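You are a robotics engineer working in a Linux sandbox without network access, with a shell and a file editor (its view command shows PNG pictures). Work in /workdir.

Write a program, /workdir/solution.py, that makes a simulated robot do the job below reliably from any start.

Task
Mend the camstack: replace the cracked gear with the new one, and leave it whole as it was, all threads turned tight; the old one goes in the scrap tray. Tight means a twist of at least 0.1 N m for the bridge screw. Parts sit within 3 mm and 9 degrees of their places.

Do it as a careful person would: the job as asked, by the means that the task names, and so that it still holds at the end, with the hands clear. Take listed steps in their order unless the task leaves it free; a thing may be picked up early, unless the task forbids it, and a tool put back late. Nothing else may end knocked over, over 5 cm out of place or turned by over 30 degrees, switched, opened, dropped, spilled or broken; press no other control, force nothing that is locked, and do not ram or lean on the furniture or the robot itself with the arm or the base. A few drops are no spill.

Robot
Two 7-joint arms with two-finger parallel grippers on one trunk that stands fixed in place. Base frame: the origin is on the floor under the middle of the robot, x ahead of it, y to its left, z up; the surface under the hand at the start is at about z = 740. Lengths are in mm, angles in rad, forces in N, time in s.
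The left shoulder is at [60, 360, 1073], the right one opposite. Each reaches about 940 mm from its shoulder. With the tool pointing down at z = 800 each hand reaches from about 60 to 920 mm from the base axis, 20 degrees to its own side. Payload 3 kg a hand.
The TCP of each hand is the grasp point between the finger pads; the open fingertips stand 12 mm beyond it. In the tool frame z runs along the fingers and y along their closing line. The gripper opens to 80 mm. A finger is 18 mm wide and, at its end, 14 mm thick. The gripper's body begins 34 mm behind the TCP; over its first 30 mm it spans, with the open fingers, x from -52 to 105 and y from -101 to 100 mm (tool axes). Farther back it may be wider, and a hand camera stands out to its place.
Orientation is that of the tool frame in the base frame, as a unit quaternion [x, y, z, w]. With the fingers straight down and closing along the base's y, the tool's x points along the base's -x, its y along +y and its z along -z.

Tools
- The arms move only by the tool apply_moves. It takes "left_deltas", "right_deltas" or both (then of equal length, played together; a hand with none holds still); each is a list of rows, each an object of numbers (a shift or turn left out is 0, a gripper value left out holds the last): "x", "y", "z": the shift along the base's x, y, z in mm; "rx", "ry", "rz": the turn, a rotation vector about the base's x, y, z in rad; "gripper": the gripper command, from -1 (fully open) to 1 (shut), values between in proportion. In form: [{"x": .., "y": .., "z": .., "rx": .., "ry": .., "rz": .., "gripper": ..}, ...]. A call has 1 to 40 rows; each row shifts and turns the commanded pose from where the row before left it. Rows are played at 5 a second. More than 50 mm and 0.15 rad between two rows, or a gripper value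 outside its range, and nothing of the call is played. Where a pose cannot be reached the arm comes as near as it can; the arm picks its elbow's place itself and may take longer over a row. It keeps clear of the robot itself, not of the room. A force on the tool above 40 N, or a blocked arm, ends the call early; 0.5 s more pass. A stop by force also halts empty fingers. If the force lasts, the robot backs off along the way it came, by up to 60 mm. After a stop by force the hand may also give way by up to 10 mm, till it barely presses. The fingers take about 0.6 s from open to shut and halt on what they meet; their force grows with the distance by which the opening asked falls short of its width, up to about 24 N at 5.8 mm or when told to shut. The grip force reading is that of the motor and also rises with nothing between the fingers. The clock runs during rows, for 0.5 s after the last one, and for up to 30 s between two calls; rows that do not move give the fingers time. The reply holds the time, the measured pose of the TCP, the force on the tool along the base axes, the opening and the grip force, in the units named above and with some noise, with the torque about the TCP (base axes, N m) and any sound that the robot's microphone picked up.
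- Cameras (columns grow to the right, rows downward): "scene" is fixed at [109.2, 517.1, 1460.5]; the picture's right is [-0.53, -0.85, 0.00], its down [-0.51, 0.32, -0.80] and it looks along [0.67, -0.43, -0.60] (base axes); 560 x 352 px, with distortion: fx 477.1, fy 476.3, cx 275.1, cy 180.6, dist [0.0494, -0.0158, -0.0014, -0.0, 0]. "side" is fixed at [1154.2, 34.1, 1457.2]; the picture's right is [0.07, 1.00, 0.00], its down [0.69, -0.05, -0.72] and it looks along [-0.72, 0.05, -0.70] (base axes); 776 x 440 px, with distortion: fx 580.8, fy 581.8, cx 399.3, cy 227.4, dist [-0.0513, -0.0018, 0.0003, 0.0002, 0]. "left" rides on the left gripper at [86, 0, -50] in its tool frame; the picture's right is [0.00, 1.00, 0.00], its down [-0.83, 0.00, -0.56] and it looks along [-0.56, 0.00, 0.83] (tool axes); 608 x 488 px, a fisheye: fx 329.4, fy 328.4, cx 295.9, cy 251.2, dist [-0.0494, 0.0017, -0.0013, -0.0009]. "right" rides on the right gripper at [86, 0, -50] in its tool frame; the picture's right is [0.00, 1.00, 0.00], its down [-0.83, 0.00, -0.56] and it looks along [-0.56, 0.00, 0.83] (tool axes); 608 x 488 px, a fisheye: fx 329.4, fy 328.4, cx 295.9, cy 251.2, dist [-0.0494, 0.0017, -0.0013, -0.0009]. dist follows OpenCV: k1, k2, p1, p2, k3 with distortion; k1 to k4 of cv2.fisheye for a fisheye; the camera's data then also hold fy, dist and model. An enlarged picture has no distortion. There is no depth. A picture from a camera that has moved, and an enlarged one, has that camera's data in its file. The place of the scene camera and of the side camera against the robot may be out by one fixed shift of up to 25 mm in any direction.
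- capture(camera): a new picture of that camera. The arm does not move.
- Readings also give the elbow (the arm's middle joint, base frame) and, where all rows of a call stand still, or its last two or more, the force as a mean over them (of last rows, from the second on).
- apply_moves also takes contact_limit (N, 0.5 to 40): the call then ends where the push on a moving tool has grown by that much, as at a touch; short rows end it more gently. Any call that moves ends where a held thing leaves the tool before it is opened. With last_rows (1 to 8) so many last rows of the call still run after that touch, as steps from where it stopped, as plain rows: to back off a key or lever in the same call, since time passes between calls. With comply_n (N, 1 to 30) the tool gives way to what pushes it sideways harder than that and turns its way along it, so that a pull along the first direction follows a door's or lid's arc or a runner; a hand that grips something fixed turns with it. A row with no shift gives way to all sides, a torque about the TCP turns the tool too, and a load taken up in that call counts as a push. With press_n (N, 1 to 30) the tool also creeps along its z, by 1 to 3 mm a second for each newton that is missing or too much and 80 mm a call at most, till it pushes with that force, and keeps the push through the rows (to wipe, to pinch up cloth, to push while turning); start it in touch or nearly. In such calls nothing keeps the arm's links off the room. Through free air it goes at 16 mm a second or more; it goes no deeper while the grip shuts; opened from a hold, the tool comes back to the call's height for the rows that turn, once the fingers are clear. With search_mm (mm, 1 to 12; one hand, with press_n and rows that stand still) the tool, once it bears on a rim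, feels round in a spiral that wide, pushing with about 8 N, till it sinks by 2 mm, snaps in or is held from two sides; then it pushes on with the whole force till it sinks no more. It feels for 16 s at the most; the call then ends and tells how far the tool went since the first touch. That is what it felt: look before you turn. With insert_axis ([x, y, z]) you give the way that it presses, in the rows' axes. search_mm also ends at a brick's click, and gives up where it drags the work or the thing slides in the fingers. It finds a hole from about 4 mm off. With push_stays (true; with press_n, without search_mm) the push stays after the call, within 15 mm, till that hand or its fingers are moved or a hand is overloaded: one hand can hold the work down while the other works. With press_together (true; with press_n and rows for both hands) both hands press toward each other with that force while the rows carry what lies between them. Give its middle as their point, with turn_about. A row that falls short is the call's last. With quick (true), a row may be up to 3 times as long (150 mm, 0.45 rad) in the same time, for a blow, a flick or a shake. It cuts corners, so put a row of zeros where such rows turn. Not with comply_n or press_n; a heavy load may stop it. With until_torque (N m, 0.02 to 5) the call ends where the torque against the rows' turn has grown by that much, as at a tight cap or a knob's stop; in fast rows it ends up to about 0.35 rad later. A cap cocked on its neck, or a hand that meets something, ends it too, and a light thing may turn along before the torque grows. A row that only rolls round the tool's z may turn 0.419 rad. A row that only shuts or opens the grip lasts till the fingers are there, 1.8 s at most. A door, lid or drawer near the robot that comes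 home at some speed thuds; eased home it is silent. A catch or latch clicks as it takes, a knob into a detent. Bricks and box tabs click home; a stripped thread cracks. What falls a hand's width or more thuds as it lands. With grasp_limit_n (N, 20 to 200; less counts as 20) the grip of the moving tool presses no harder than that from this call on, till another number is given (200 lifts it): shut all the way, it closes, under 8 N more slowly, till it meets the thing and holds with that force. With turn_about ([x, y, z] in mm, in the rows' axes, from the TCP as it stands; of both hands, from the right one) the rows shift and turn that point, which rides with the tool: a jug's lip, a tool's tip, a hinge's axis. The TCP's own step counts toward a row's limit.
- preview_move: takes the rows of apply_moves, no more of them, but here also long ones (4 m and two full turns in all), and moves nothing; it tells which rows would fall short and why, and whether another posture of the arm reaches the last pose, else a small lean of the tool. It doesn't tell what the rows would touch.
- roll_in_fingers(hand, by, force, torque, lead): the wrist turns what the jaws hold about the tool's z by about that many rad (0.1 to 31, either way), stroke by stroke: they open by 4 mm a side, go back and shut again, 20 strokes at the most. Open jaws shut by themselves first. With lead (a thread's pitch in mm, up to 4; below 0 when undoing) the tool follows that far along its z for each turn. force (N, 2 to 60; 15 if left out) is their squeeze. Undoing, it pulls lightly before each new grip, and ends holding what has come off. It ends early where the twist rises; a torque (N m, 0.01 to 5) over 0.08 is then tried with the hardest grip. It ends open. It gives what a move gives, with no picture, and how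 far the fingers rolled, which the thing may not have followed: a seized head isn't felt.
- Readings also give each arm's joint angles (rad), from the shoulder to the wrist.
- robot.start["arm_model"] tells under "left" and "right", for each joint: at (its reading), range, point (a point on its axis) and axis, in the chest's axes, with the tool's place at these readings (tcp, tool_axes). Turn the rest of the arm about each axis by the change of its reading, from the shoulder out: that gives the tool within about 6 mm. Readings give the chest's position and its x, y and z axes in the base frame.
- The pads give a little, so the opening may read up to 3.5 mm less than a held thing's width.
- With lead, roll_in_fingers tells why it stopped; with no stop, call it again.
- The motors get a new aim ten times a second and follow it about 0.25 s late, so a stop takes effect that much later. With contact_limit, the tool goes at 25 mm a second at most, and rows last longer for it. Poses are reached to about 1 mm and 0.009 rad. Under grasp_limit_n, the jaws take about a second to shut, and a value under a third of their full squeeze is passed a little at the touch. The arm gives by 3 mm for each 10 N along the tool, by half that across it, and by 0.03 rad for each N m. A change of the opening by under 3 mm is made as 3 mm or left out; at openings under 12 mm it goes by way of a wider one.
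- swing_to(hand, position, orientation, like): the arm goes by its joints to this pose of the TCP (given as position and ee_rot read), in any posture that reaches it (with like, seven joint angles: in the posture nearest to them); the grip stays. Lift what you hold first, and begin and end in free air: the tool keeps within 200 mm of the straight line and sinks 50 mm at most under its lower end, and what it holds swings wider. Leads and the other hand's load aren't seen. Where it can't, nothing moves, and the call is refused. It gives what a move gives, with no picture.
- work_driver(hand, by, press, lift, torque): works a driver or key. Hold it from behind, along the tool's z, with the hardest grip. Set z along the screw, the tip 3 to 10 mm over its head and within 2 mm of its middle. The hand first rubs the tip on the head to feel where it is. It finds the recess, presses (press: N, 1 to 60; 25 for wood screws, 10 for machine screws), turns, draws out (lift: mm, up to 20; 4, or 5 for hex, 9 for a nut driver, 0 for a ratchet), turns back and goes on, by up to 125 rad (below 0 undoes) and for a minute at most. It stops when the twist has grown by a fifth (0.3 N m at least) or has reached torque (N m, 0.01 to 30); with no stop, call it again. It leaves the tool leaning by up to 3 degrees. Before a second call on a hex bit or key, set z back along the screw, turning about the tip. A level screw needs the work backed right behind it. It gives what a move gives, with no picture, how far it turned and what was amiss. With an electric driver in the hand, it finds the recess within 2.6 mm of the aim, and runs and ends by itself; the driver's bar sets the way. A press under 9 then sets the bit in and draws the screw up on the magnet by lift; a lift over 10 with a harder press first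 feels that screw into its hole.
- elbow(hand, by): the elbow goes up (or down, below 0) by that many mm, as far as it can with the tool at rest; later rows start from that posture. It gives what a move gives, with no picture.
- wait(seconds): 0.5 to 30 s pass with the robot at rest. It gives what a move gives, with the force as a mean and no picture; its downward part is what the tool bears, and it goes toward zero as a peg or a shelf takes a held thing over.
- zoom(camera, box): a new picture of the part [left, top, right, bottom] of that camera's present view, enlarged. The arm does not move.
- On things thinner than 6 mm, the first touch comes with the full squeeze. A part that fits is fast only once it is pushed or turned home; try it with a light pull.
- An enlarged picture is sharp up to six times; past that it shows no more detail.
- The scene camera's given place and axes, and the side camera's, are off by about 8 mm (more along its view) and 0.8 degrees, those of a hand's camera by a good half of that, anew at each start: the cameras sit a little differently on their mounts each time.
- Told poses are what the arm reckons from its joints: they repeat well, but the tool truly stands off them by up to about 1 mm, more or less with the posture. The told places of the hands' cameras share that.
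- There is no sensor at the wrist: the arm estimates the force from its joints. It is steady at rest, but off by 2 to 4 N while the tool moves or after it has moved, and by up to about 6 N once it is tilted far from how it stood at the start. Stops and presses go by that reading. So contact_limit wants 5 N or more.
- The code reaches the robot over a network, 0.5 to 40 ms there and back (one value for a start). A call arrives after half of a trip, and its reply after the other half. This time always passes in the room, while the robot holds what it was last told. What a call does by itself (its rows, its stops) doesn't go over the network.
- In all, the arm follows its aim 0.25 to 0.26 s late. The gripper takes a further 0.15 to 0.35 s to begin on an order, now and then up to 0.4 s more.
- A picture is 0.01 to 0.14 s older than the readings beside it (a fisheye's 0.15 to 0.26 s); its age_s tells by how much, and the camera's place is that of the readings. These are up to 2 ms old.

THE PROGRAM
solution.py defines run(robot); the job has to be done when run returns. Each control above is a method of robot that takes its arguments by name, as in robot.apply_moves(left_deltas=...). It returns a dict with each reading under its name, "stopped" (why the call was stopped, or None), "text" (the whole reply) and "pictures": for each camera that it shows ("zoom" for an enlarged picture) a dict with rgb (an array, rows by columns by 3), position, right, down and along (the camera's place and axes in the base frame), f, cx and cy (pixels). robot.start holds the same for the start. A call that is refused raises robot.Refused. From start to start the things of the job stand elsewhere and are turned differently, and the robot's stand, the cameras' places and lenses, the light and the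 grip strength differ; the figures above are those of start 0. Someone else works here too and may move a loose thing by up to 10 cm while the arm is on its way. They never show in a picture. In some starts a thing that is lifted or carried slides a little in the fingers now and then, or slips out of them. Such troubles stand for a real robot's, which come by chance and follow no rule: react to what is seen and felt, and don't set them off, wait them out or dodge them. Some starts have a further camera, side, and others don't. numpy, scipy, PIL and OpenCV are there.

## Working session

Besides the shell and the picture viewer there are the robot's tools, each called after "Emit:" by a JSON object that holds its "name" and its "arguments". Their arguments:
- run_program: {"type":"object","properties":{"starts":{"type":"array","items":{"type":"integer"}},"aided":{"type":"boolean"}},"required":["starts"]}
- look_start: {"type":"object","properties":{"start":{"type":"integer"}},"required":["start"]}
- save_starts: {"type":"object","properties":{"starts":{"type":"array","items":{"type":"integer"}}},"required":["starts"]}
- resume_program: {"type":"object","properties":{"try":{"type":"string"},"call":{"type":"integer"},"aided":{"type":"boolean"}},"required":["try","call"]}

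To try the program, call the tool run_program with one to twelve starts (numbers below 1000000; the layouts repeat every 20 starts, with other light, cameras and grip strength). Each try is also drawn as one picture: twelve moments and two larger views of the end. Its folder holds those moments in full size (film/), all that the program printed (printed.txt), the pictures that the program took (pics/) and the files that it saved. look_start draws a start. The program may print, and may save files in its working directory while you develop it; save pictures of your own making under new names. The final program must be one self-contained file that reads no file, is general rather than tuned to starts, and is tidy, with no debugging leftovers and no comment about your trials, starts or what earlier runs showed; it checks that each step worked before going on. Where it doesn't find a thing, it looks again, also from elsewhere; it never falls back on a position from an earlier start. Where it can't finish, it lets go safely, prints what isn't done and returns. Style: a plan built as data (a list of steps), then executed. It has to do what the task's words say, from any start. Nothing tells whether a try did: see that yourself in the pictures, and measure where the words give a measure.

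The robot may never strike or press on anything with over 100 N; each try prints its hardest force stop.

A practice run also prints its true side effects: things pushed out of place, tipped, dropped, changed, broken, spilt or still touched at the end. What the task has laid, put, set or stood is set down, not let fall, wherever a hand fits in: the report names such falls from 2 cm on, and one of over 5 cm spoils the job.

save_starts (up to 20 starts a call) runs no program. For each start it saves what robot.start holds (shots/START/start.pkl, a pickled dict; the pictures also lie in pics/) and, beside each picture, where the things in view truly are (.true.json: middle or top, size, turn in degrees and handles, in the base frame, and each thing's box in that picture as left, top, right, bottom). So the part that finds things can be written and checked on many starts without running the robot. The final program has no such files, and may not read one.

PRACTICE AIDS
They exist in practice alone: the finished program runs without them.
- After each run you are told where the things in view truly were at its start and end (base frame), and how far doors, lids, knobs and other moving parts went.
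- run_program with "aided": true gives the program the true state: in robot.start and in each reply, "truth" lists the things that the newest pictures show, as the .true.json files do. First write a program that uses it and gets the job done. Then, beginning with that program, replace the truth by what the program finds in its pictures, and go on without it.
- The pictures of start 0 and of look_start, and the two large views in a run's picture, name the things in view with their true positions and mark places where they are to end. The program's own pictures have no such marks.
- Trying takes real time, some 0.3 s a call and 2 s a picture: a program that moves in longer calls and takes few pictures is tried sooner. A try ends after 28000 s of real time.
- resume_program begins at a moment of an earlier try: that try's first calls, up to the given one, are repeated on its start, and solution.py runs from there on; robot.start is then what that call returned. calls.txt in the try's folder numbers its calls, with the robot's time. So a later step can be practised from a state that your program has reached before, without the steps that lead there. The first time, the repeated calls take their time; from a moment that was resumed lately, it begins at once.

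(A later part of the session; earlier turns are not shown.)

```bash
cd /workdir && cat src/d_hand*
```

```text
# ---------------------------------------------------------------- the hands

FINGERTIP = 12.3     # beyond the TCP
PALM = 34.0          # behind the TCP
PAD_GIVE = 1.2       # the opening reads this much less than a held thing's width
WRIST_BACK = 207.0   # the wrist's centre lies this far behind the TCP ...
WRIST_SIDE = 88.0    # ... and this far beside the tool's axis
ARM_LENGTH = 716.0   # from the shoulder to the wrist's centre, just short of full stretch
UPPER_ARM, FOREARM = 326.0, 393.0
FOREARM_CRANK = 0.21  # the forearm's axis stands this much steeper than the line from the elbow to the wrist
OVERLAP = 160.0      # each hand keeps within this of its own side
YAW_RANGE = radians(155)

HAND_BODY = np.vstack([spread(outline, 12)[0] for outline in (
    rectangle(30, 100, -PALM), rectangle(15, 80, -PALM), rectangle(32, 102, -65), rectangle(32, 102, -95),
    rectangle((-52, 0), 20, -45), rectangle((0, 100), 18, -PALM - 3), rectangle((0, 107), 20, -65),
    ring(58, -130), ring(58, -170), ring(58, -210), ring(58, -260))])


def fingers(opening):
    """Points on the edges of both fingers, in the tool frame."""
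    side = spread([(0, FINGERTIP), (14, FINGERTIP), (15, -6), (26, -20), (27, -PALM)], 5)[0]
    return np.array([(x, sign * (opening / 2 + y), z) for x in (-9, 9) for sign in (-1, 1)
                     for y, z in [(0, FINGERTIP), (14, FINGERTIP), *side]])


class Hand:
    """One arm with its gripper and camera, and what it holds."""

    def __init__(self, robot, name, readings):
        self.robot, self.name, self.readings = robot, name, readings
        self.side = 1 if name == "left" else -1
        self.shoulder = np.add(readings["chest position"], (60, 360 * self.side, 0))
        self.lens = robot.start["pictures"][name]
        self.mount = inverse(self.tool) @ told_pose(self.lens)
        self.first_posture = readings[name + "_joint angles"]
        self.load = None     # the shape in the fingers,
        self.grip = None     # how it was taken,
        self.held = None     # and its pose in the tool frame

    @property
    def tool(self):
        turn = Rotation.from_quat(self.readings[self.name + "_ee_rot"]).as_rotvec()
        return pose(self.readings[self.name + "_position"], turn)

    @property
    def width(self):
        return self.readings[self.name + "_grip_width"]

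    @property
    def tip(self):
        """The tip of the load, in the tool frame."""
        return carry(self.held, self.load.tip)

    @property
    def wide_open(self):
        """The opening at which the fingers hide least, unless they hold something."""
        return None if self.load else 80

    @property
    def hull(self):
        """Points all over the hand and its load, in the tool frame."""
        load = [carry(self.held, self.load.corners)] if self.load else []
        return np.vstack([HAND_BODY, fingers(self.width), *load])

    @property
    def parked(self):
        position = (480, 400 * self.side, 1060)
        return tool_pose(position, self.easy_yaw(position))

    def bearing(self, position):
        """The direction from the shoulder to a place."""
        return atan2(position[1] - self.shoulder[1], position[0] - self.shoulder[0])

    def easy_yaw(self, position):
        """The yaw at which the wrist is in the middle of its range."""
        return self.bearing(position) - self.side * pi / 4

    def wrist_angle(self, tool):
        return wrap(yaw_and_lean(tool)[0] - self.easy_yaw(tool[:3, 3]))

    def spare_reach(self, tool):
        wrist = carry(inverse(tool), self.shoulder) + UP * WRIST_BACK
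        return ARM_LENGTH - hypot(norm(wrist[:2]) - WRIST_SIDE, wrist[2])

    def reaches(self, tool):
        return self.spare_reach(tool) >= 0 and abs(self.wrist_angle(tool)) <= YAW_RANGE \
            and self.side * tool[1, 3] > -OVERLAP

    def wrist_bend(self, tool):
        """About how far the tool is from pointing along the forearm or above it, where the wrist flips over."""
        wrist, lean = carry(tool, -UP * WRIST_BACK), yaw_and_lean(tool)[1]
        out, up = norm((wrist - self.shoulder)[:2]) - WRIST_SIDE, wrist[2] - self.shoulder[2]
        span, bearing = hypot(out, up), self.bearing(wrist)
        forearm = atan2(out, -up) - acos(min(1, (FOREARM ** 2 + span ** 2 - UPPER_ARM ** 2) / (2 * FOREARM * span)))
        below = forearm - FOREARM_CRANK - lean @ heading(bearing)
        return hypot(max(below, 0), lean @ heading(bearing + pi / 2)) + 0.7 * min(below, 0)

    def aimed(self, point, probe=(0, 0, 0), turn=0.0):
        """The pose that brings a point of the tool, probe, to point, as upright as the reach allows."""
        for lean in np.arange(0, 0.5, 0.005):
            tool = tool_pose((0, 0, 0), self.easy_yaw(point) + turn, lean * heading(self.bearing(point)))
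            tool = shifted(tool, point - carry(tool, probe))
            if self.spare_reach(tool) >= 0:
                break
        return tool

    def path(self, start, goal, step=45.0):
        """Poses along the straight line; the wrist turns the way that keeps it in its range."""
        ends = [np.r_[tool[:3, 3], self.easy_yaw(tool[:3, 3]) + self.wrist_angle(tool), yaw_and_lean(tool)[1]]
                for tool in (start, goal)]
        change = ends[1] - ends[0]
        count = max(1, ceil(norm(change[:3]) / step), ceil((abs(change[3]) + norm(change[4:])) / 0.14))
        return [tool_pose(p[:3], p[3], p[4:]) for p in np.linspace(*ends, count + 1)]

    def call(self, control, **arguments):
        reply = getattr(self.robot, control)(**arguments)
        self.readings.update(reply)
        return reply

    def play(self, rows, **options):
        return self.call("apply_moves", **{self.name + "_deltas": rows}, **options)

    def move(self, goal, step=45.0, opening=None, touch=None):
        """Go to goal. With touch (N), stop at a contact. Tells whether the hand got there."""
        path = self.path(self.tool, goal, step)
        rows = [dict(zip(("x", "y", "z", "rx", "ry", "rz"), map(float, (*(b - a)[:3, 3], *turn_between(a, b)))))
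                for a, b in zip(path, path[1:])] + ([] if touch else [{}])
        if opening is not None:
            rows[0]["gripper"] = 1 - opening / 40
        for first in range(0, len(rows), 40):
            if self.play(rows[first:first + 40], **({"contact_limit": touch} if touch else {}))["stopped"]:
                return False
        return norm((self.tool - goal)[:3, 3]) < 6 and norm(turn_between(goal, self.tool)) < 0.05

    def swing(self, goal):
        """Go to goal by the joints, into a posture like the first one."""
        self.call("swing_to", hand=self.name, position=goal[:3, 3].tolist(), like=self.first_posture,
                  orientation=Rotation.from_matrix(goal[:3, :3]).as_quat().tolist())

    def unwind(self):
        """Roll the wrist back to the middle of its range, the way it came."""
        turn = self.tool[:3, 2] * self.side * (self.readings[self.name + "_joint angles"][6] + pi / 4)
        self.play([dict(zip(("rx", "ry", "rz"), map(float, turn / 10)))] * 10 + [{}])

    def open_to(self, opening):
        self.play([{"gripper": 1 - opening / 40}, {}])

    def view(self, picture):
        return View(picture, self.tool, self.width, self.mount)

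    def capture(self):
        return self.view(self.call("capture", camera=self.name)["pictures"][self.name])

    def zoom(self, points, margin):
        """An enlarged picture of the points and of margin (mm) around them."""
        whole = self.view(self.lens)
        pixels = whole.project(points)
        low, high = pixels.min(axis=0), pixels.max(axis=0)
        half = (high - low).max() / 2 + margin * self.lens["f"] / norm(points - whole.eye).min()
        if half > 200:
            return self.capture()
        half = max(half, 30)
        centre = np.clip((low + high) / 2, half, np.array(self.lens["rgb"].shape[1::-1]) - half)
        box = [int(v) for v in (*(centre - half), *(centre + half))]
        return self.view(self.call("zoom", camera=self.name, box=box)["pictures"]["zoom"])


# ---------------------------------------------------------------- ways to take the things

@dataclass(eq=False)
class Grip:
    """The tool's pose in a thing's frame, what the fingers read on it, and how wide they open for it."""
    tool: np.ndarray
    width: float
    opening: float
    cost: float = 0.0   # counts against it where there is a choice


def side_grips(shape, yaws, pitches=(0,), ys=(0,), cost=0.0):
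    """Grips on a flat thing. A pitch raises the camera's side, and the fingertips stay off the table."""
    grips = []
    for pitch, yaw, y in product(np.radians(pitches), np.radians(yaws), ys):
        outside = carry(flat_pose((0, 0, 0), -yaw), shape.edges[:, :3])
        width = 2 * outside[abs(outside[:, 0]) < 8, 1].max() - PAD_GIVE
        height = 1.8 + FINGERTIP * cos(pitch) + 9 * sin(pitch) if pitch else max(14.2, 2 * shape.middle[2] + 5.5)
        grips.append(Grip(flat_pose((0, y, height), yaw) @ pose(turn=(0, pitch, 0)) @ FINGERS_DOWN, width, width + 14, cost))
    return grips


def from_below(shape, grips):
    """The same grips on a thing that lies upside down."""
    return [replace(grip, tool=shape.flip @ grip.tool) for grip in grips]


def nearest_grip(place, grips, tool):
    """The grip on a thing at place that turns the hand least from how it is turned at tool."""
    return min(grips, key=lambda grip: norm(turn_between(place @ grip.tool, tool)))


def driver_grips(xs, yaws, rolls, width, opening):
    """Grips across the lying screwdriver, drawn back till the fingertips stay off the table."""
    grips = []
    for roll, x, yaw in product(np.radians(rolls), xs, np.radians(yaws)):
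        tool = pose((x, 0, 0), (roll, 0, 0)) @ flat_pose((0, 0, 0), yaw) @ FINGERS_DOWN
        lowest = carry(DRIVER.lying @ tool, fingers(opening))[:, 2].min()
        grips.append(Grip(tool @ pose((0, 0, min(0, lowest - 1.2) / cos(roll))), width, opening))
    return grips


def grip_from_behind(shape, height):
    """Takes a part that lies too deep on the shaft for the palm: leaning, between the two posts."""
    width = FITTING_GRIPS[shape][0].width
    return Grip(tool_pose((-7, 0, height), pi, (radians(40), 0)), width, width + 4)


ALL_ROUND = range(0, 360, 15)
SHAFT_GRIPS = driver_grips([20], [0], [0], 5, 24) + driver_grips([20], [0], [6, -6, 12, -12, 17, -17], 5, 18)
WORKING_GRIP = Grip(pose((PALM - DRIVER_END, 0, 0), (0, pi / 2, 0)), 33, 54)
SCREW_GRIP = Grip(pose(UP * (SCREW_LENGTH + 6.5)) @ FINGERS_DOWN, 9.5, 20)
# These leave the head free; with the first, the camera is on the tip's side.
SHANK_GRIPS = [Grip(inverse(FALLEN_SCREW.lying) @ tool_pose((9, 0, FINGERTIP + 0.3), yaw), 4, 16) for yaw in (pi, 0)]
# The first of a part's fitting grips brings it back to the shaft turned as it was.
FITTING_GRIPS = {BRIDGE: side_grips(BRIDGE, [-90]) + side_grips(BRIDGE, [90], cost=12),
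                 **{gear: side_grips(gear, ALL_ROUND) for gear in GEARS},
                 **{cam: side_grips(cam, [-90]) + side_grips(cam, [0, 90, 180], cost=12) for cam in CAMS}}
TURNING_GRIPS = {part: from_below(part, FITTING_GRIPS[part]) for part in (*CAMS, *GEARS)}
DISC_GRIPS = {**{gear: side_grips(gear, ALL_ROUND, range(0, 41, 5)) for gear in GEARS},
              **{cam: side_grips(cam, range(0, 360, 45), range(0, 46, 15)) for cam in CAMS}}
ANY_GRIPS = {DRIVER: SHAFT_GRIPS + driver_grips([-55, -72], [0, 180], [0, 8, -8, 16, -16, 21, -21, 25, -25], 33, 44),
             FALLEN_SCREW: SHANK_GRIPS,
             BRIDGE: side_grips(BRIDGE, [-90, 90], range(0, 46, 15), (0, 28, -28, 54, -54)),
             **{part: grips + from_below(part, grips) for part, grips in DISC_GRIPS.items()}}
```

```bash
cd /workdir && cat src/e_worker*
```

```text
# ---------------------------------------------------------------- finding and moving things

WORK_AREA = (np.arange(330, 1010, 5), np.arange(-500, 540, 5))
LOOKOUTS = [("left", (590, 230, 1090), 0), ("right", (620, -230, 1090), 0), ("left", (680, 20, 1070), -90),
            ("right", (680, -120, 1070), 90), ("left", (500, 200, 1050), -160), ("right", (500, -200, 1050), 160)]
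LEFT_SIDE, BOTH_REACH, RIGHT_SIDE = (560, 260), (540, 20), (620, -280)   # things are set aside near these
HOVER = 90.0       # the hand looks at a thing from this far before it takes it
CARRY = 115.0      # on the way, everything stays this high over the table
LEAST_BEND = 0.22  # things are set aside where the wrist stays bent by this much
SEEN = 0.6         # this much of an outline has to show,
IN_HAND = 0.45     # or this much where fingers or other things hide some of it;
CERTAIN = 0.72     # with this much no other guess is tried
SLIDES = [pose((0, 0, out), (0, tilt, 0)) for out in (0, 3, 6) for tilt in (0, 0.08, -0.08, 0.2, -0.2)]
TILTS = [np.zeros(3), *[sign * np.array((x, y, 0)) for x, y in ((0, 0.08), (0.08, 0), (0, 0.16), (0.2, 0), (0, 0.3))
                        for sign in (1, -1)]]


class Worker:
    """Finds things on the table, takes them and puts them down."""

    def __init__(self, robot):
        readings = dict(robot.start)
        self.left, self.right = self.hands = [Hand(robot, name, readings) for name in ("left", "right")]
        self.table = 740.0
        self.places = {}         # where the things lie that no hand holds
        self.strayed = set()     # those that may no longer be there
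        self.missed = Counter()  # how often each grip has failed

    def other(self, hand):
        return self.right if hand is self.left else self.left

    def holder(self, shape):
        return next((hand for hand in self.hands if hand.load is shape), None)

    def is_on_shaft(self, shape):
        return shape in self.places and norm((self.places[shape] - self.places[FRAME])[:2, 3]) < 8

    def is_upside_down(self, shape):
        hand = self.holder(shape)
        return shape in TURNING_GRIPS and (FINGERS_DOWN @ hand.held if hand else self.places[shape])[2, 2] < 0

    def on_table(self, shape, place):
        """The nearest pose in which the thing lies flat on the table."""
        return flat_pose((*place[:2, 3], self.table), yaw_of(place)) @ (shape.flip if place[2, 2] < 0 else shape.lying)

    def lies_flat(self, shape, place):
        return norm(carry(place, shape.corners) - carry(self.on_table(shape, place), shape.corners)).max() < 5

    # ----- room

    def clearance(self, points, ignoring=()):
        """The distance from the points to the nearest thing."""
        gaps = [99.0]
        for shape, place in self.places.items():
            if shape not in ignoring and shape not in self.strayed:
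                local = carry(inverse(place), points)
                gaps += [norm(local - np.clip(local, low, high)).min() for low, high in shape.solids]
        return min(gaps)

    def merit(self, hand, tool, opening, ignoring=()):
        """How good a pose is for taking or leaving a thing; None if the hand cannot go there."""
        headroom = carry(tool, HAND_BODY)[:, 2].min() - self.table
        if headroom < 2.5 or not hand.reaches(tool):
            return None
        hull = np.vstack([HAND_BODY, fingers(opening)])
        room = self.clearance(np.vstack([carry(tool, hull - UP * back) for back in (0, 20, 40, 65, HOVER)]), ignoring)
        if room < 2.5:
            return None
        return min(room, headroom, 12) - 25 * norm(yaw_and_lean(tool)[1]) - abs(hand.wrist_angle(tool))

    def best_target(self, hand, held, opening, targets, ignoring=()):
        """Of poses for a held thing, the one at which the hand has most room, or None."""
        return best((self.merit(hand, target @ inverse(held), opening, ignoring), target) for target in targets)

    def best_grip(self, shape, hands, grips, targets=None):
        """The best hand and grip for a lying thing that also serve at one of the targets, or None."""
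        place = self.places[shape]
        grips = [grip for grip in grips if carry(place @ grip.tool, fingers(grip.opening))[:, 2].min() > self.table]
        rated = [(self.merit(hand, place @ grip.tool, grip.opening, [shape]), hand, grip)
                 for hand in hands for grip in grips]
        rated = [(merit - grip.cost - 6 * self.missed[grip] - 20 * bool(hand.load), hand, grip)
                 for merit, hand, grip in rated if merit is not None]
        for _, hand, grip in sorted(rated, key=lambda choice: -choice[0]):
            if not targets or self.best_target(hand, inverse(grip.tool), grip.width + 6, targets, [shape]) is not None:
                return hand, grip
        return None

    # ----- moving about

    def go(self, hand, goal, **how):
        arrived = hand.move(goal, **how) or not hand.readings["stopped"] and hand.move(goal, **how)
        stopped = hand.readings["stopped"]
        self.check_loads()
        if not arrived:
            if not stopped:
                self.untangle(hand)
            raise Failed(f"the {hand.name} hand did not get to its aim ({stopped or 'it fell short'})")

    def untangle(self, hand):
        """Lift the hand clear and swing the arm out of a posture in which its joints are at their ends."""
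        hand.move(at_height(hand.tool, hand.parked[2, 3]))
        if carry(hand.tool, hand.hull)[:, 2].min() > self.table + CARRY + 50:
            hand.swing(hand.parked)

    def check_loads(self):
        if "left the tool" in (self.left.readings["stopped"] or ""):
            self.left.call("wait", seconds=1.5)
        for hand in self.hands:
            if hand.load and hand.width < 0.6 * hand.grip.width:
                shape, hand.load = hand.load, None
                self.places[shape] = hand.tool @ hand.held
                self.strayed.add(shape)
                hand.open_to(hand.grip.opening)
                raise Failed(f"the {shape.name} has left the fingers")

    def travel(self, hand, goal, opening=None, alone=True):
        """Go up, across and down to goal, after the other hand has made way."""
        if alone:
            self.park(self.other(hand))
        hull, start = hand.hull, hand.tool
        if norm((goal - start)[:2, 3]) < 10 and norm(turn_between(start, goal)) < 0.05:
            return self.go(hand, goal, opening=opening)
        height = self.table + CARRY - min((hull @ tool[2, :3]).min() for tool in hand.path(start, goal))
        first, last = [at_height(tool, max(tool[2, 3], height)) for tool in (start, goal)]
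        for detour in (0, 70, 140):
            route = [first, shifted(first, (-detour, 0, 0)), shifted(last, (-detour, 0, 0)), last]
            poses = [tool for a, b in zip(route, route[1:]) for tool in hand.path(a, b)[1:-1]]
            if not poses or self.clearance(np.vstack([carry(tool, hull) for tool in poses])) > 8:
                break
        route = [start, *route, goal]
        for before, tool in zip(route, route[1:]):
            if not np.allclose(before, tool):
                self.go(hand, tool, opening=opening)

    def park(self, hand):
        if norm((hand.tool - hand.parked)[:3, 3]) > 30:
            self.travel(hand, hand.parked, alone=False)

    def clear_hands(self):
        for hand in self.hands:
            self.park(hand)

    # ----- looking at what is known

    def inspect(self, hand, shape, guesses, reach, swing, axes=np.eye(3)[:2], freedom=FLAT, least=SEEN):
        """The thing's pose near one of the guesses, from an enlarged picture, or None if it is not there."""
        view = hand.zoom(np.vstack([carry(guess, shape.corners) for guess in guesses]), reach)
        found = None
        for guess in guesses:
            place = refine([view], shape, search(view, shape, guess, reach, swing, axes), freedom)
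            score = support(view, shape, place)
            if score > least:
                found, least = place, score + 0.02
            if score > CERTAIN:
                break
        return found

    def calibrate(self, name):
        """Measure how a hand's camera sits on its mount, from where the finger pads show in its picture."""
        hand = getattr(self, name)
        tool, camera = hand.tool, hand.tool @ hand.mount
        guesses = [shifted(tool, depth * camera[:3, 2]) for depth in sorted(range(-36, 37, 3), key=abs)]
        place = self.inspect(hand, PADS, guesses, 18, 0, camera[:3, :2].T, (5, 5, 5, 0, 0, 0.02), CERTAIN)
        if place is None:
            self.go(hand, shifted(tool, (0, 40 * hand.side, 0)), opening=80)
            raise Failed("the finger pads could not be made out")
        hand.mount = inverse(place) @ camera

    def look_again(self, hand, shape):
        """Measure a thing from close by, and give up the present aim if it has been moved."""
        before = self.places[shape]
        flat = self.lies_flat(shape, before)
        if self.is_on_shaft(shape):
            place = self.inspect(hand, shape.mounted or shape, [before], 2, 0.05, least=IN_HAND)
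        else:
            place = self.inspect(hand, shape, [before], 6 + 6 * shape.grain, 0.2, least=SEEN if flat else IN_HAND)
        if place is None:
            self.strayed.add(shape)
            raise Failed(f"the {shape.name} is not where it was")
        self.places[shape] = at_height(self.on_table(shape, place) if flat else place, before[2, 3])

    def look_in_hand(self, hand):
        """Measure how the load sits in the fingers, which always hold it midway between them."""
        tool = hand.tool
        freedom = (3, 3, 3, 0, 0.05, 0.05) if hand.load is DRIVER else (5, 5, 5, 0.1, 0.1, 0.2)
        guesses = [tool @ slide @ hand.held for slide in SLIDES]
        place = self.inspect(hand, hand.load, guesses, 6, 0.12, tool[:3, :2].T, freedom, IN_HAND)
        if place is not None:
            held = inverse(tool) @ place
            hand.held = shifted(held, (0, -carry(held, hand.grip.tool[:3, 3])[1], 0))

    def look_at_tip(self, hand):
        """Measure where the tip of a load that is held from behind has got to; tells whether the load sits straight."""
        tool, before = hand.tool, hand.tip
        guesses = [tool @ pose(turn=tilt) @ pose(before) for tilt in TILTS if norm(tilt) * before[2] < 30]
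        swing = pi / 4 if hand.load is DRIVER else 0
        place = self.inspect(hand, hand.load.tip_shape, guesses, 8, swing, tool[:3, :2].T,
                             (2, 2, 0, 0.1, 0.1, 0.4 * swing), IN_HAND)
        if place is None:
            raise Failed(f"the tip of the {hand.load.name} could not be made out")
        tip = carry(inverse(tool), place[:3, 3])
        hand.held = pose(turn=np.cross(unit(before), unit(tip))) @ hand.held
        hand.held = shifted(hand.held, tip - hand.tip)
        return norm(tip[:2]) < 10 and tool[:3, 2] @ place[:3, 2] > cos(radians(7))

    # ----- searching

    def overviews(self, lookouts):
        """Goes from one lookout to the next, and yields the hand and its picture there."""
        for name, position, yaw in lookouts:
            hand = getattr(self, name)
            self.travel(hand, tool_pose(position, radians(yaw)), hand.wide_open)
            yield hand, hand.capture()

    def colour_maps(self, view, shape):
        mat = grid(range(470, 820, 5), range(-300, 300, 5), self.table)
        mat = np.nanmedian(sample(logarithm(view.rgb), view.project(mat), np.nan), axis=(0, 1))
        return {colour: likeness(view, mat, colour) for colour in shape.patches}

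    def spot(self, hand, view, shape):
        """Search a whole picture for a thing that lies flat on the table; tells whether it was found."""
        yaws = shape.yaws(0.5 if shape in (LEAFLET, CAMSTACK) else shape.period / 2)
        yaws += yaw_of(self.places.get(shape, pose()))
        for score, guess in candidates(view, self.colour_maps(view, shape), shape, grid(*WORK_AREA, self.table), yaws, 3):
            if score > 0.4:
                place = self.inspect(hand, shape, [guess], 12 + 8 * shape.grain, min(shape.yaw_step, shape.period / 2))
                if place is not None:
                    self.places[shape] = self.on_table(shape, place)
                    self.strayed.discard(shape)
                    return True
        return False

    def survey(self, shapes):
        """Look for things from one lookout after another; returns those that were not found."""
        for hand, view in self.overviews(LOOKOUTS):
            shapes = [shape for shape in shapes if not self.spot(hand, view, shape)]
            if not shapes:
                break
        return shapes

    def could_rest(self, shape, place):
        """Whether a thing at this pose would have something under it, and would not be inside another."""
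        points = carry(place, shape.footprint)
        return min(points[:, 2].min() - self.table, self.clearance(points, [shape])) < 6 \
            and self.clearance(carry(place, [shape.middle]), [shape, FRAME]) > 1.5

    def examine(self, shape, centre):
        """Look from two sides for a thing that lies anyhow with its middle near centre; tells whether it is there."""
        point = centre[:3, 3]
        for back, hand in product((0, 60, 120), self.hands if point[1] > -80 else self.hands[::-1]):
            tools = [hand.aimed(point + (-back, 0, 120), turn=turn) for turn in (-0.9, 0.9)]
            if all(self.merit(hand, tool, 80) is not None for tool in tools):
                break
        else:
            return False
        views = []
        for tool in tools:
            self.travel(hand, tool, hand.wide_open)
            views.append(hand.zoom(carry(centre, shape.corners - shape.middle), 9 * shape.cell))
        score, place = max(((np.mean([support(view, shape, place) for view in views]), place)
                            for place in tumbled_poses(views, shape, centre)), key=lambda pair: pair[0])
        is_low = carry(place, shape.middle)[2] < self.table + TRAY_RIM
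        if score < (IN_HAND if shape.blank and is_low else SEEN) or not self.could_rest(shape, place):
            return False
        self.places[shape] = self.on_table(shape, place) if self.lies_flat(shape, place) else place
        self.strayed.discard(shape)
        return True

    def perches(self, shape):
        """The points high above the table at which a fallen thing may have been caught."""
        return []

    def uncovered(self, view, shapes):
        """For each pixel, 1 where it shows the work area beside the fingers and these things, and else 0."""
        image = np.zeros(view.rgb.shape[:2], np.float32)
        border = spread(rectangle(*[(axis[0], axis[-1]) for axis in WORK_AREA], self.table), 20)[0]
        cv2.fillPoly(image, [np.int32(view.project(border))], 1)
        tips = fingers(view.opening)
        for points in (*[carry(view.tool, tips[side * tips[:, 1] > 0]) for side in (1, -1)],
                       *[carry(self.places[shape], shape.footprint) for shape in shapes]):
            cv2.fillConvexPoly(image, cv2.convexHull(np.int32(view.project(points))), 0)
        return cv2.erode(image, np.ones((5, 5)))

    def suspects(self, view, shape, anywhere):
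        """The poses near which a fallen thing's middle may be, going by the colours in a picture, with scores.

        They are on the shaft or on the free mat, and with anywhere also on and behind the other things.
        """
        known = self.places.keys() - self.strayed
        if shape is FALLEN_SCREW:
            places = grid(*[np.arange(axis[0], axis[-1], 2) for axis in WORK_AREA], self.table + 5)
            free = self.uncovered(view, known - {FRAME, TRAY} if anywhere else known)
            return specks(view, places, sample(free, view.project(places)), 3)
        colours, found = self.colour_maps(view, shape), []
        for places, covered, count, rise in (
                *[(point[None, None], known & {LEAFLET}, 1, 0) for point in self.perches(shape)],
                (grid(*WORK_AREA, self.table + 6), known & {LEAFLET} if anywhere else known, 4, 12)):
            free = self.uncovered(view, covered)
            maps = {colour: image * free for colour, image in colours.items() if colour != "mat"}
            maps["mat"] = 1 - np.max(list(maps.values()), axis=0)
            found += [(score, shifted(guess, UP * rise))
                      for score, guess in candidates(view, maps, shape, places, shape.yaws(shape.period / 2), count)]
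        return found

    def hunt(self, shape, anywhere):
        """Search for a thing that may have fallen, first from where it was last seen; tells whether it was found."""
        last = self.places[shape][:2, 3]
        lookouts = sorted(LOOKOUTS, key=lambda lookout: norm(lookout[1][:2] + 130 * heading(radians(lookout[2])) - last))
        return any(score > 0.3 and self.examine(shape, centre) for _, view in self.overviews(lookouts)
                   for score, centre in self.suspects(view, shape, anywhere))

    def find(self, shape):
        fallen = shape in self.places and shape.tumbles
        if not any(self.hunt(shape, anywhere) if fallen else not self.survey([shape]) for anywhere in (False, True)):
            raise Lost(f"the {shape.name} is nowhere to be seen")

    def find_strayed(self):
        while self.strayed:
            self.find(min(self.strayed, key=lambda shape: (bool(shape.tumbles), shape.name)))

    def forget_strayed(self):
        self.strayed.clear()

    # ----- taking and putting

    def pick(self, hand, shape, grip):
        if hand.load:
            self.set_aside(hand)
        back = pose((0, 0, -HOVER))
        self.travel(hand, self.places[shape] @ grip.tool @ back, grip.opening + 7)
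        self.missed[grip] += 1
        self.look_again(hand, shape)
        tool = self.places[shape] @ grip.tool
        self.go(hand, tool @ pose((0, 0, -45)), opening=grip.opening)
        hand.move(tool, touch=16 if self.is_on_shaft(shape) else 8)
        if norm((hand.tool - tool)[:3, 3]) < 3:
            hand.open_to(0)
        if abs(hand.width - grip.width) > 3:
            self.strayed.add(shape)
            hand.open_to(grip.opening)
            self.go(hand, hand.tool @ back)
            raise Failed(f"the fingers did not get hold of the {shape.name}")
        self.missed.clear()
        hand.load, hand.grip = shape, grip
        hand.held = inverse(hand.tool) @ self.places.pop(shape)

    def let_go(self, hand):
        """Open the fingers a little and draw them back."""
        self.places[hand.load] = hand.tool @ hand.held
        hand.load = None
        hand.open_to(hand.width + 7)
        self.go(hand, hand.tool @ pose((0, 0, -HOVER)), step=25)

    def put(self, hand, target):
        """Set the load down at target, or on whatever bears it a little above that."""
        shape = hand.load
        self.travel(hand, shifted(target @ inverse(hand.held), UP * 40))
        if shape is not FALLEN_SCREW:
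            self.look_in_hand(hand)
        tool = target @ inverse(hand.held)
        if hand.move(shifted(tool, UP * 10), step=5, touch=6):
            hand.move(shifted(tool, UP * -6), step=2, touch=6)
        self.check_loads()
        if hand.tool[2, 3] > tool[2, 3] + 8:
            self.go(hand, shifted(tool, UP * 60))
            self.strayed.update(thing for thing in (*ANY_GRIPS, BLOCK, TRAY)
                                if thing in self.places and not self.is_on_shaft(thing))
            raise Failed(f"something is in the way of the {shape.name}")
        self.let_go(hand)
        self.places[shape] = target
        self.look_again(hand, shape)

    def set_aside(self, hand):
        """Put the load on a free spot of the table, where the hand that will want it can take it again."""
        shape, place = hand.load, hand.tool @ hand.held
        resting, yaw = shape.lying, yaw_of(place)
        if shape is DRIVER:
            user, grips, near, yaw = self.right, SHAFT_GRIPS, RIGHT_SIDE, pi / 2
        elif shape is FALLEN_SCREW:
            user, grips, near = self.right, SHANK_GRIPS[:1], BOTH_REACH
        elif self.is_upside_down(shape):
            user, grips, near, resting = self.right, TURNING_GRIPS[shape], BOTH_REACH, shape.flip
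        elif shape is OLD_GEAR:
            user, grips, near = self.right, FITTING_GRIPS[shape], BOTH_REACH
        else:
            user, grips = self.left, FITTING_GRIPS[shape]
            near = LEFT_SIDE if hand is user else BOTH_REACH
        spots = grid(*WORK_AREA, self.table)[26::4, ::4].reshape(-1, 3)
        spots = spots[np.argsort(norm(spots[:, :2] - near))]
        for room, spot, turn in product((36, 18), spots, (0, 0.4, 0.8, -0.8, 1.6, -1.6)):
            target = flat_pose(spot, yaw + hand.side * turn) @ resting
            tool = target @ inverse(hand.held)
            if hand.reaches(tool) and hand.wrist_bend(tool) > LEAST_BEND \
                    and self.clearance(carry(target, shape.footprint)) > room \
                    and self.merit(hand, tool, hand.grip.opening) is not None \
                    and any(self.merit(user, target @ grip.tool, grip.opening + 8) is not None
                            for grip in grips if not grip.cost):
                return self.put(hand, target)
        raise Failed(f"there is no room for the {shape.name}")

    def empty_hands(self):
        for hand in self.hands:
            if hand.load:
                self.set_aside(hand)

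    def drag(self, shape):
        """Press the fingertips on a thing that no grip fits, and draw it off what it leans on, toward more room."""
        place = self.places[shape]
        normal = place[:3, 2] * np.sign(place[2, 2])
        top = carry(place, shape.middle) + UP * min(np.ptp(shape.corners, axis=0) / (2 * abs(place[2, :3]) + 1e-6))
        tools = [tool_pose(top, yaw, -lean * heading(yaw)) @ pose((0, 0, -FINGERTIP))
                 for yaw in np.radians(ALL_ROUND) for lean in (0, 0.35, 0.7)]
        choice = best((self.merit(hand, tool, 0, [shape]), (hand, tool)) for hand in self.hands for tool in tools)
        if choice is None:
            raise Failed(f"no hand can get at the {shape.name}")
        hand, tool = choice
        points = carry(place, shape.footprint)
        way = best((self.clearance(points + 35 * way + UP * 8, [shape]) + 40 * way @ normal - 3 * way[0], way)
                   for way in (np.r_[heading(yaw), 0] for yaw in np.radians(ALL_ROUND)))
        if hand.load:
            self.set_aside(hand)
        self.travel(hand, tool @ pose((0, 0, -HOVER)), 0)
        self.go(hand, tool @ pose((0, 0, -25)))
        hand.move(tool @ pose((0, 0, 12)), step=2, touch=6)
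        hand.move(shifted(hand.tool, 35 * way), step=3, touch=15)
        self.strayed.add(shape)
        self.go(hand, hand.tool @ pose((0, 0, -HOVER)))
        raise Failed(f"the {shape.name} first had to be drawn clear")

    def move_aside(self, shape):
        """Take a thing in any way, unless a hand has it, and set it aside."""
        if not self.holder(shape):
            hand, grip = self.best_grip(shape, self.hands, ANY_GRIPS[shape]) or self.drag(shape)
            self.pick(hand, shape, grip)
        self.set_aside(self.holder(shape))

    def take(self, shape, hands, grips, targets=None):
        """Pick a thing up with one of these hands and grips; if none serves where it is, it is first set aside."""
        if self.holder(shape) or not self.best_grip(shape, hands, grips, targets):
            self.move_aside(shape)
        choice = self.best_grip(shape, hands, grips, targets)
        if not choice:
            raise Failed(f"the {shape.name} cannot be taken as it has to be")
        self.pick(choice[0], shape, choice[1])

    def fetch(self, shape, hand, grips):
        """See to it that the hand holds the thing with one of these grips."""
        if hand.load is not shape or hand.grip not in grips:
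            self.take(shape, [hand], grips)

    def deliver(self, shape, targets):
        """Put the thing down at the first of these groups of poses that a hand can serve."""
        everywhere = [target for group in targets for target in group]
        hand = self.holder(shape)
        if not hand or self.best_target(hand, hand.held, hand.width + 7, everywhere) is None:
            self.take(shape, self.hands, ANY_GRIPS[shape], everywhere)
            hand = self.holder(shape)
        for group in targets:
            target = self.best_target(hand, hand.held, hand.width + 7, group)
            if target is not None:
                return self.put(hand, target)
        raise Failed(f"the {shape.name} cannot be put in its place")

    def hand_over(self, giver, shape, place, grip):
        """The other hand takes the giver's load, a shape at place, with grip; then both draw back."""
        taker = self.other(giver)
        tool, back = place @ grip.tool, pose((0, 0, -70))
        self.travel(taker, tool @ back, grip.opening + 6, alone=False)
        taker.move(tool, touch=8)
        if norm((taker.tool - tool)[:3, 3]) < 3:
            taker.open_to(0)
        if abs(taker.width - grip.width) > 2.5:
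            taker.open_to(grip.opening + 6)
            self.go(taker, tool @ back)
            raise Failed(f"the {taker.name} hand did not get hold of the {shape.name}")
        taker.load, taker.grip, taker.held, giver.load = shape, grip, inverse(grip.tool), None
        giver.open_to(giver.grip.opening)
        self.go(giver, giver.tool @ back)
        self.go(taker, tool @ back)
        self.park(giver)
```

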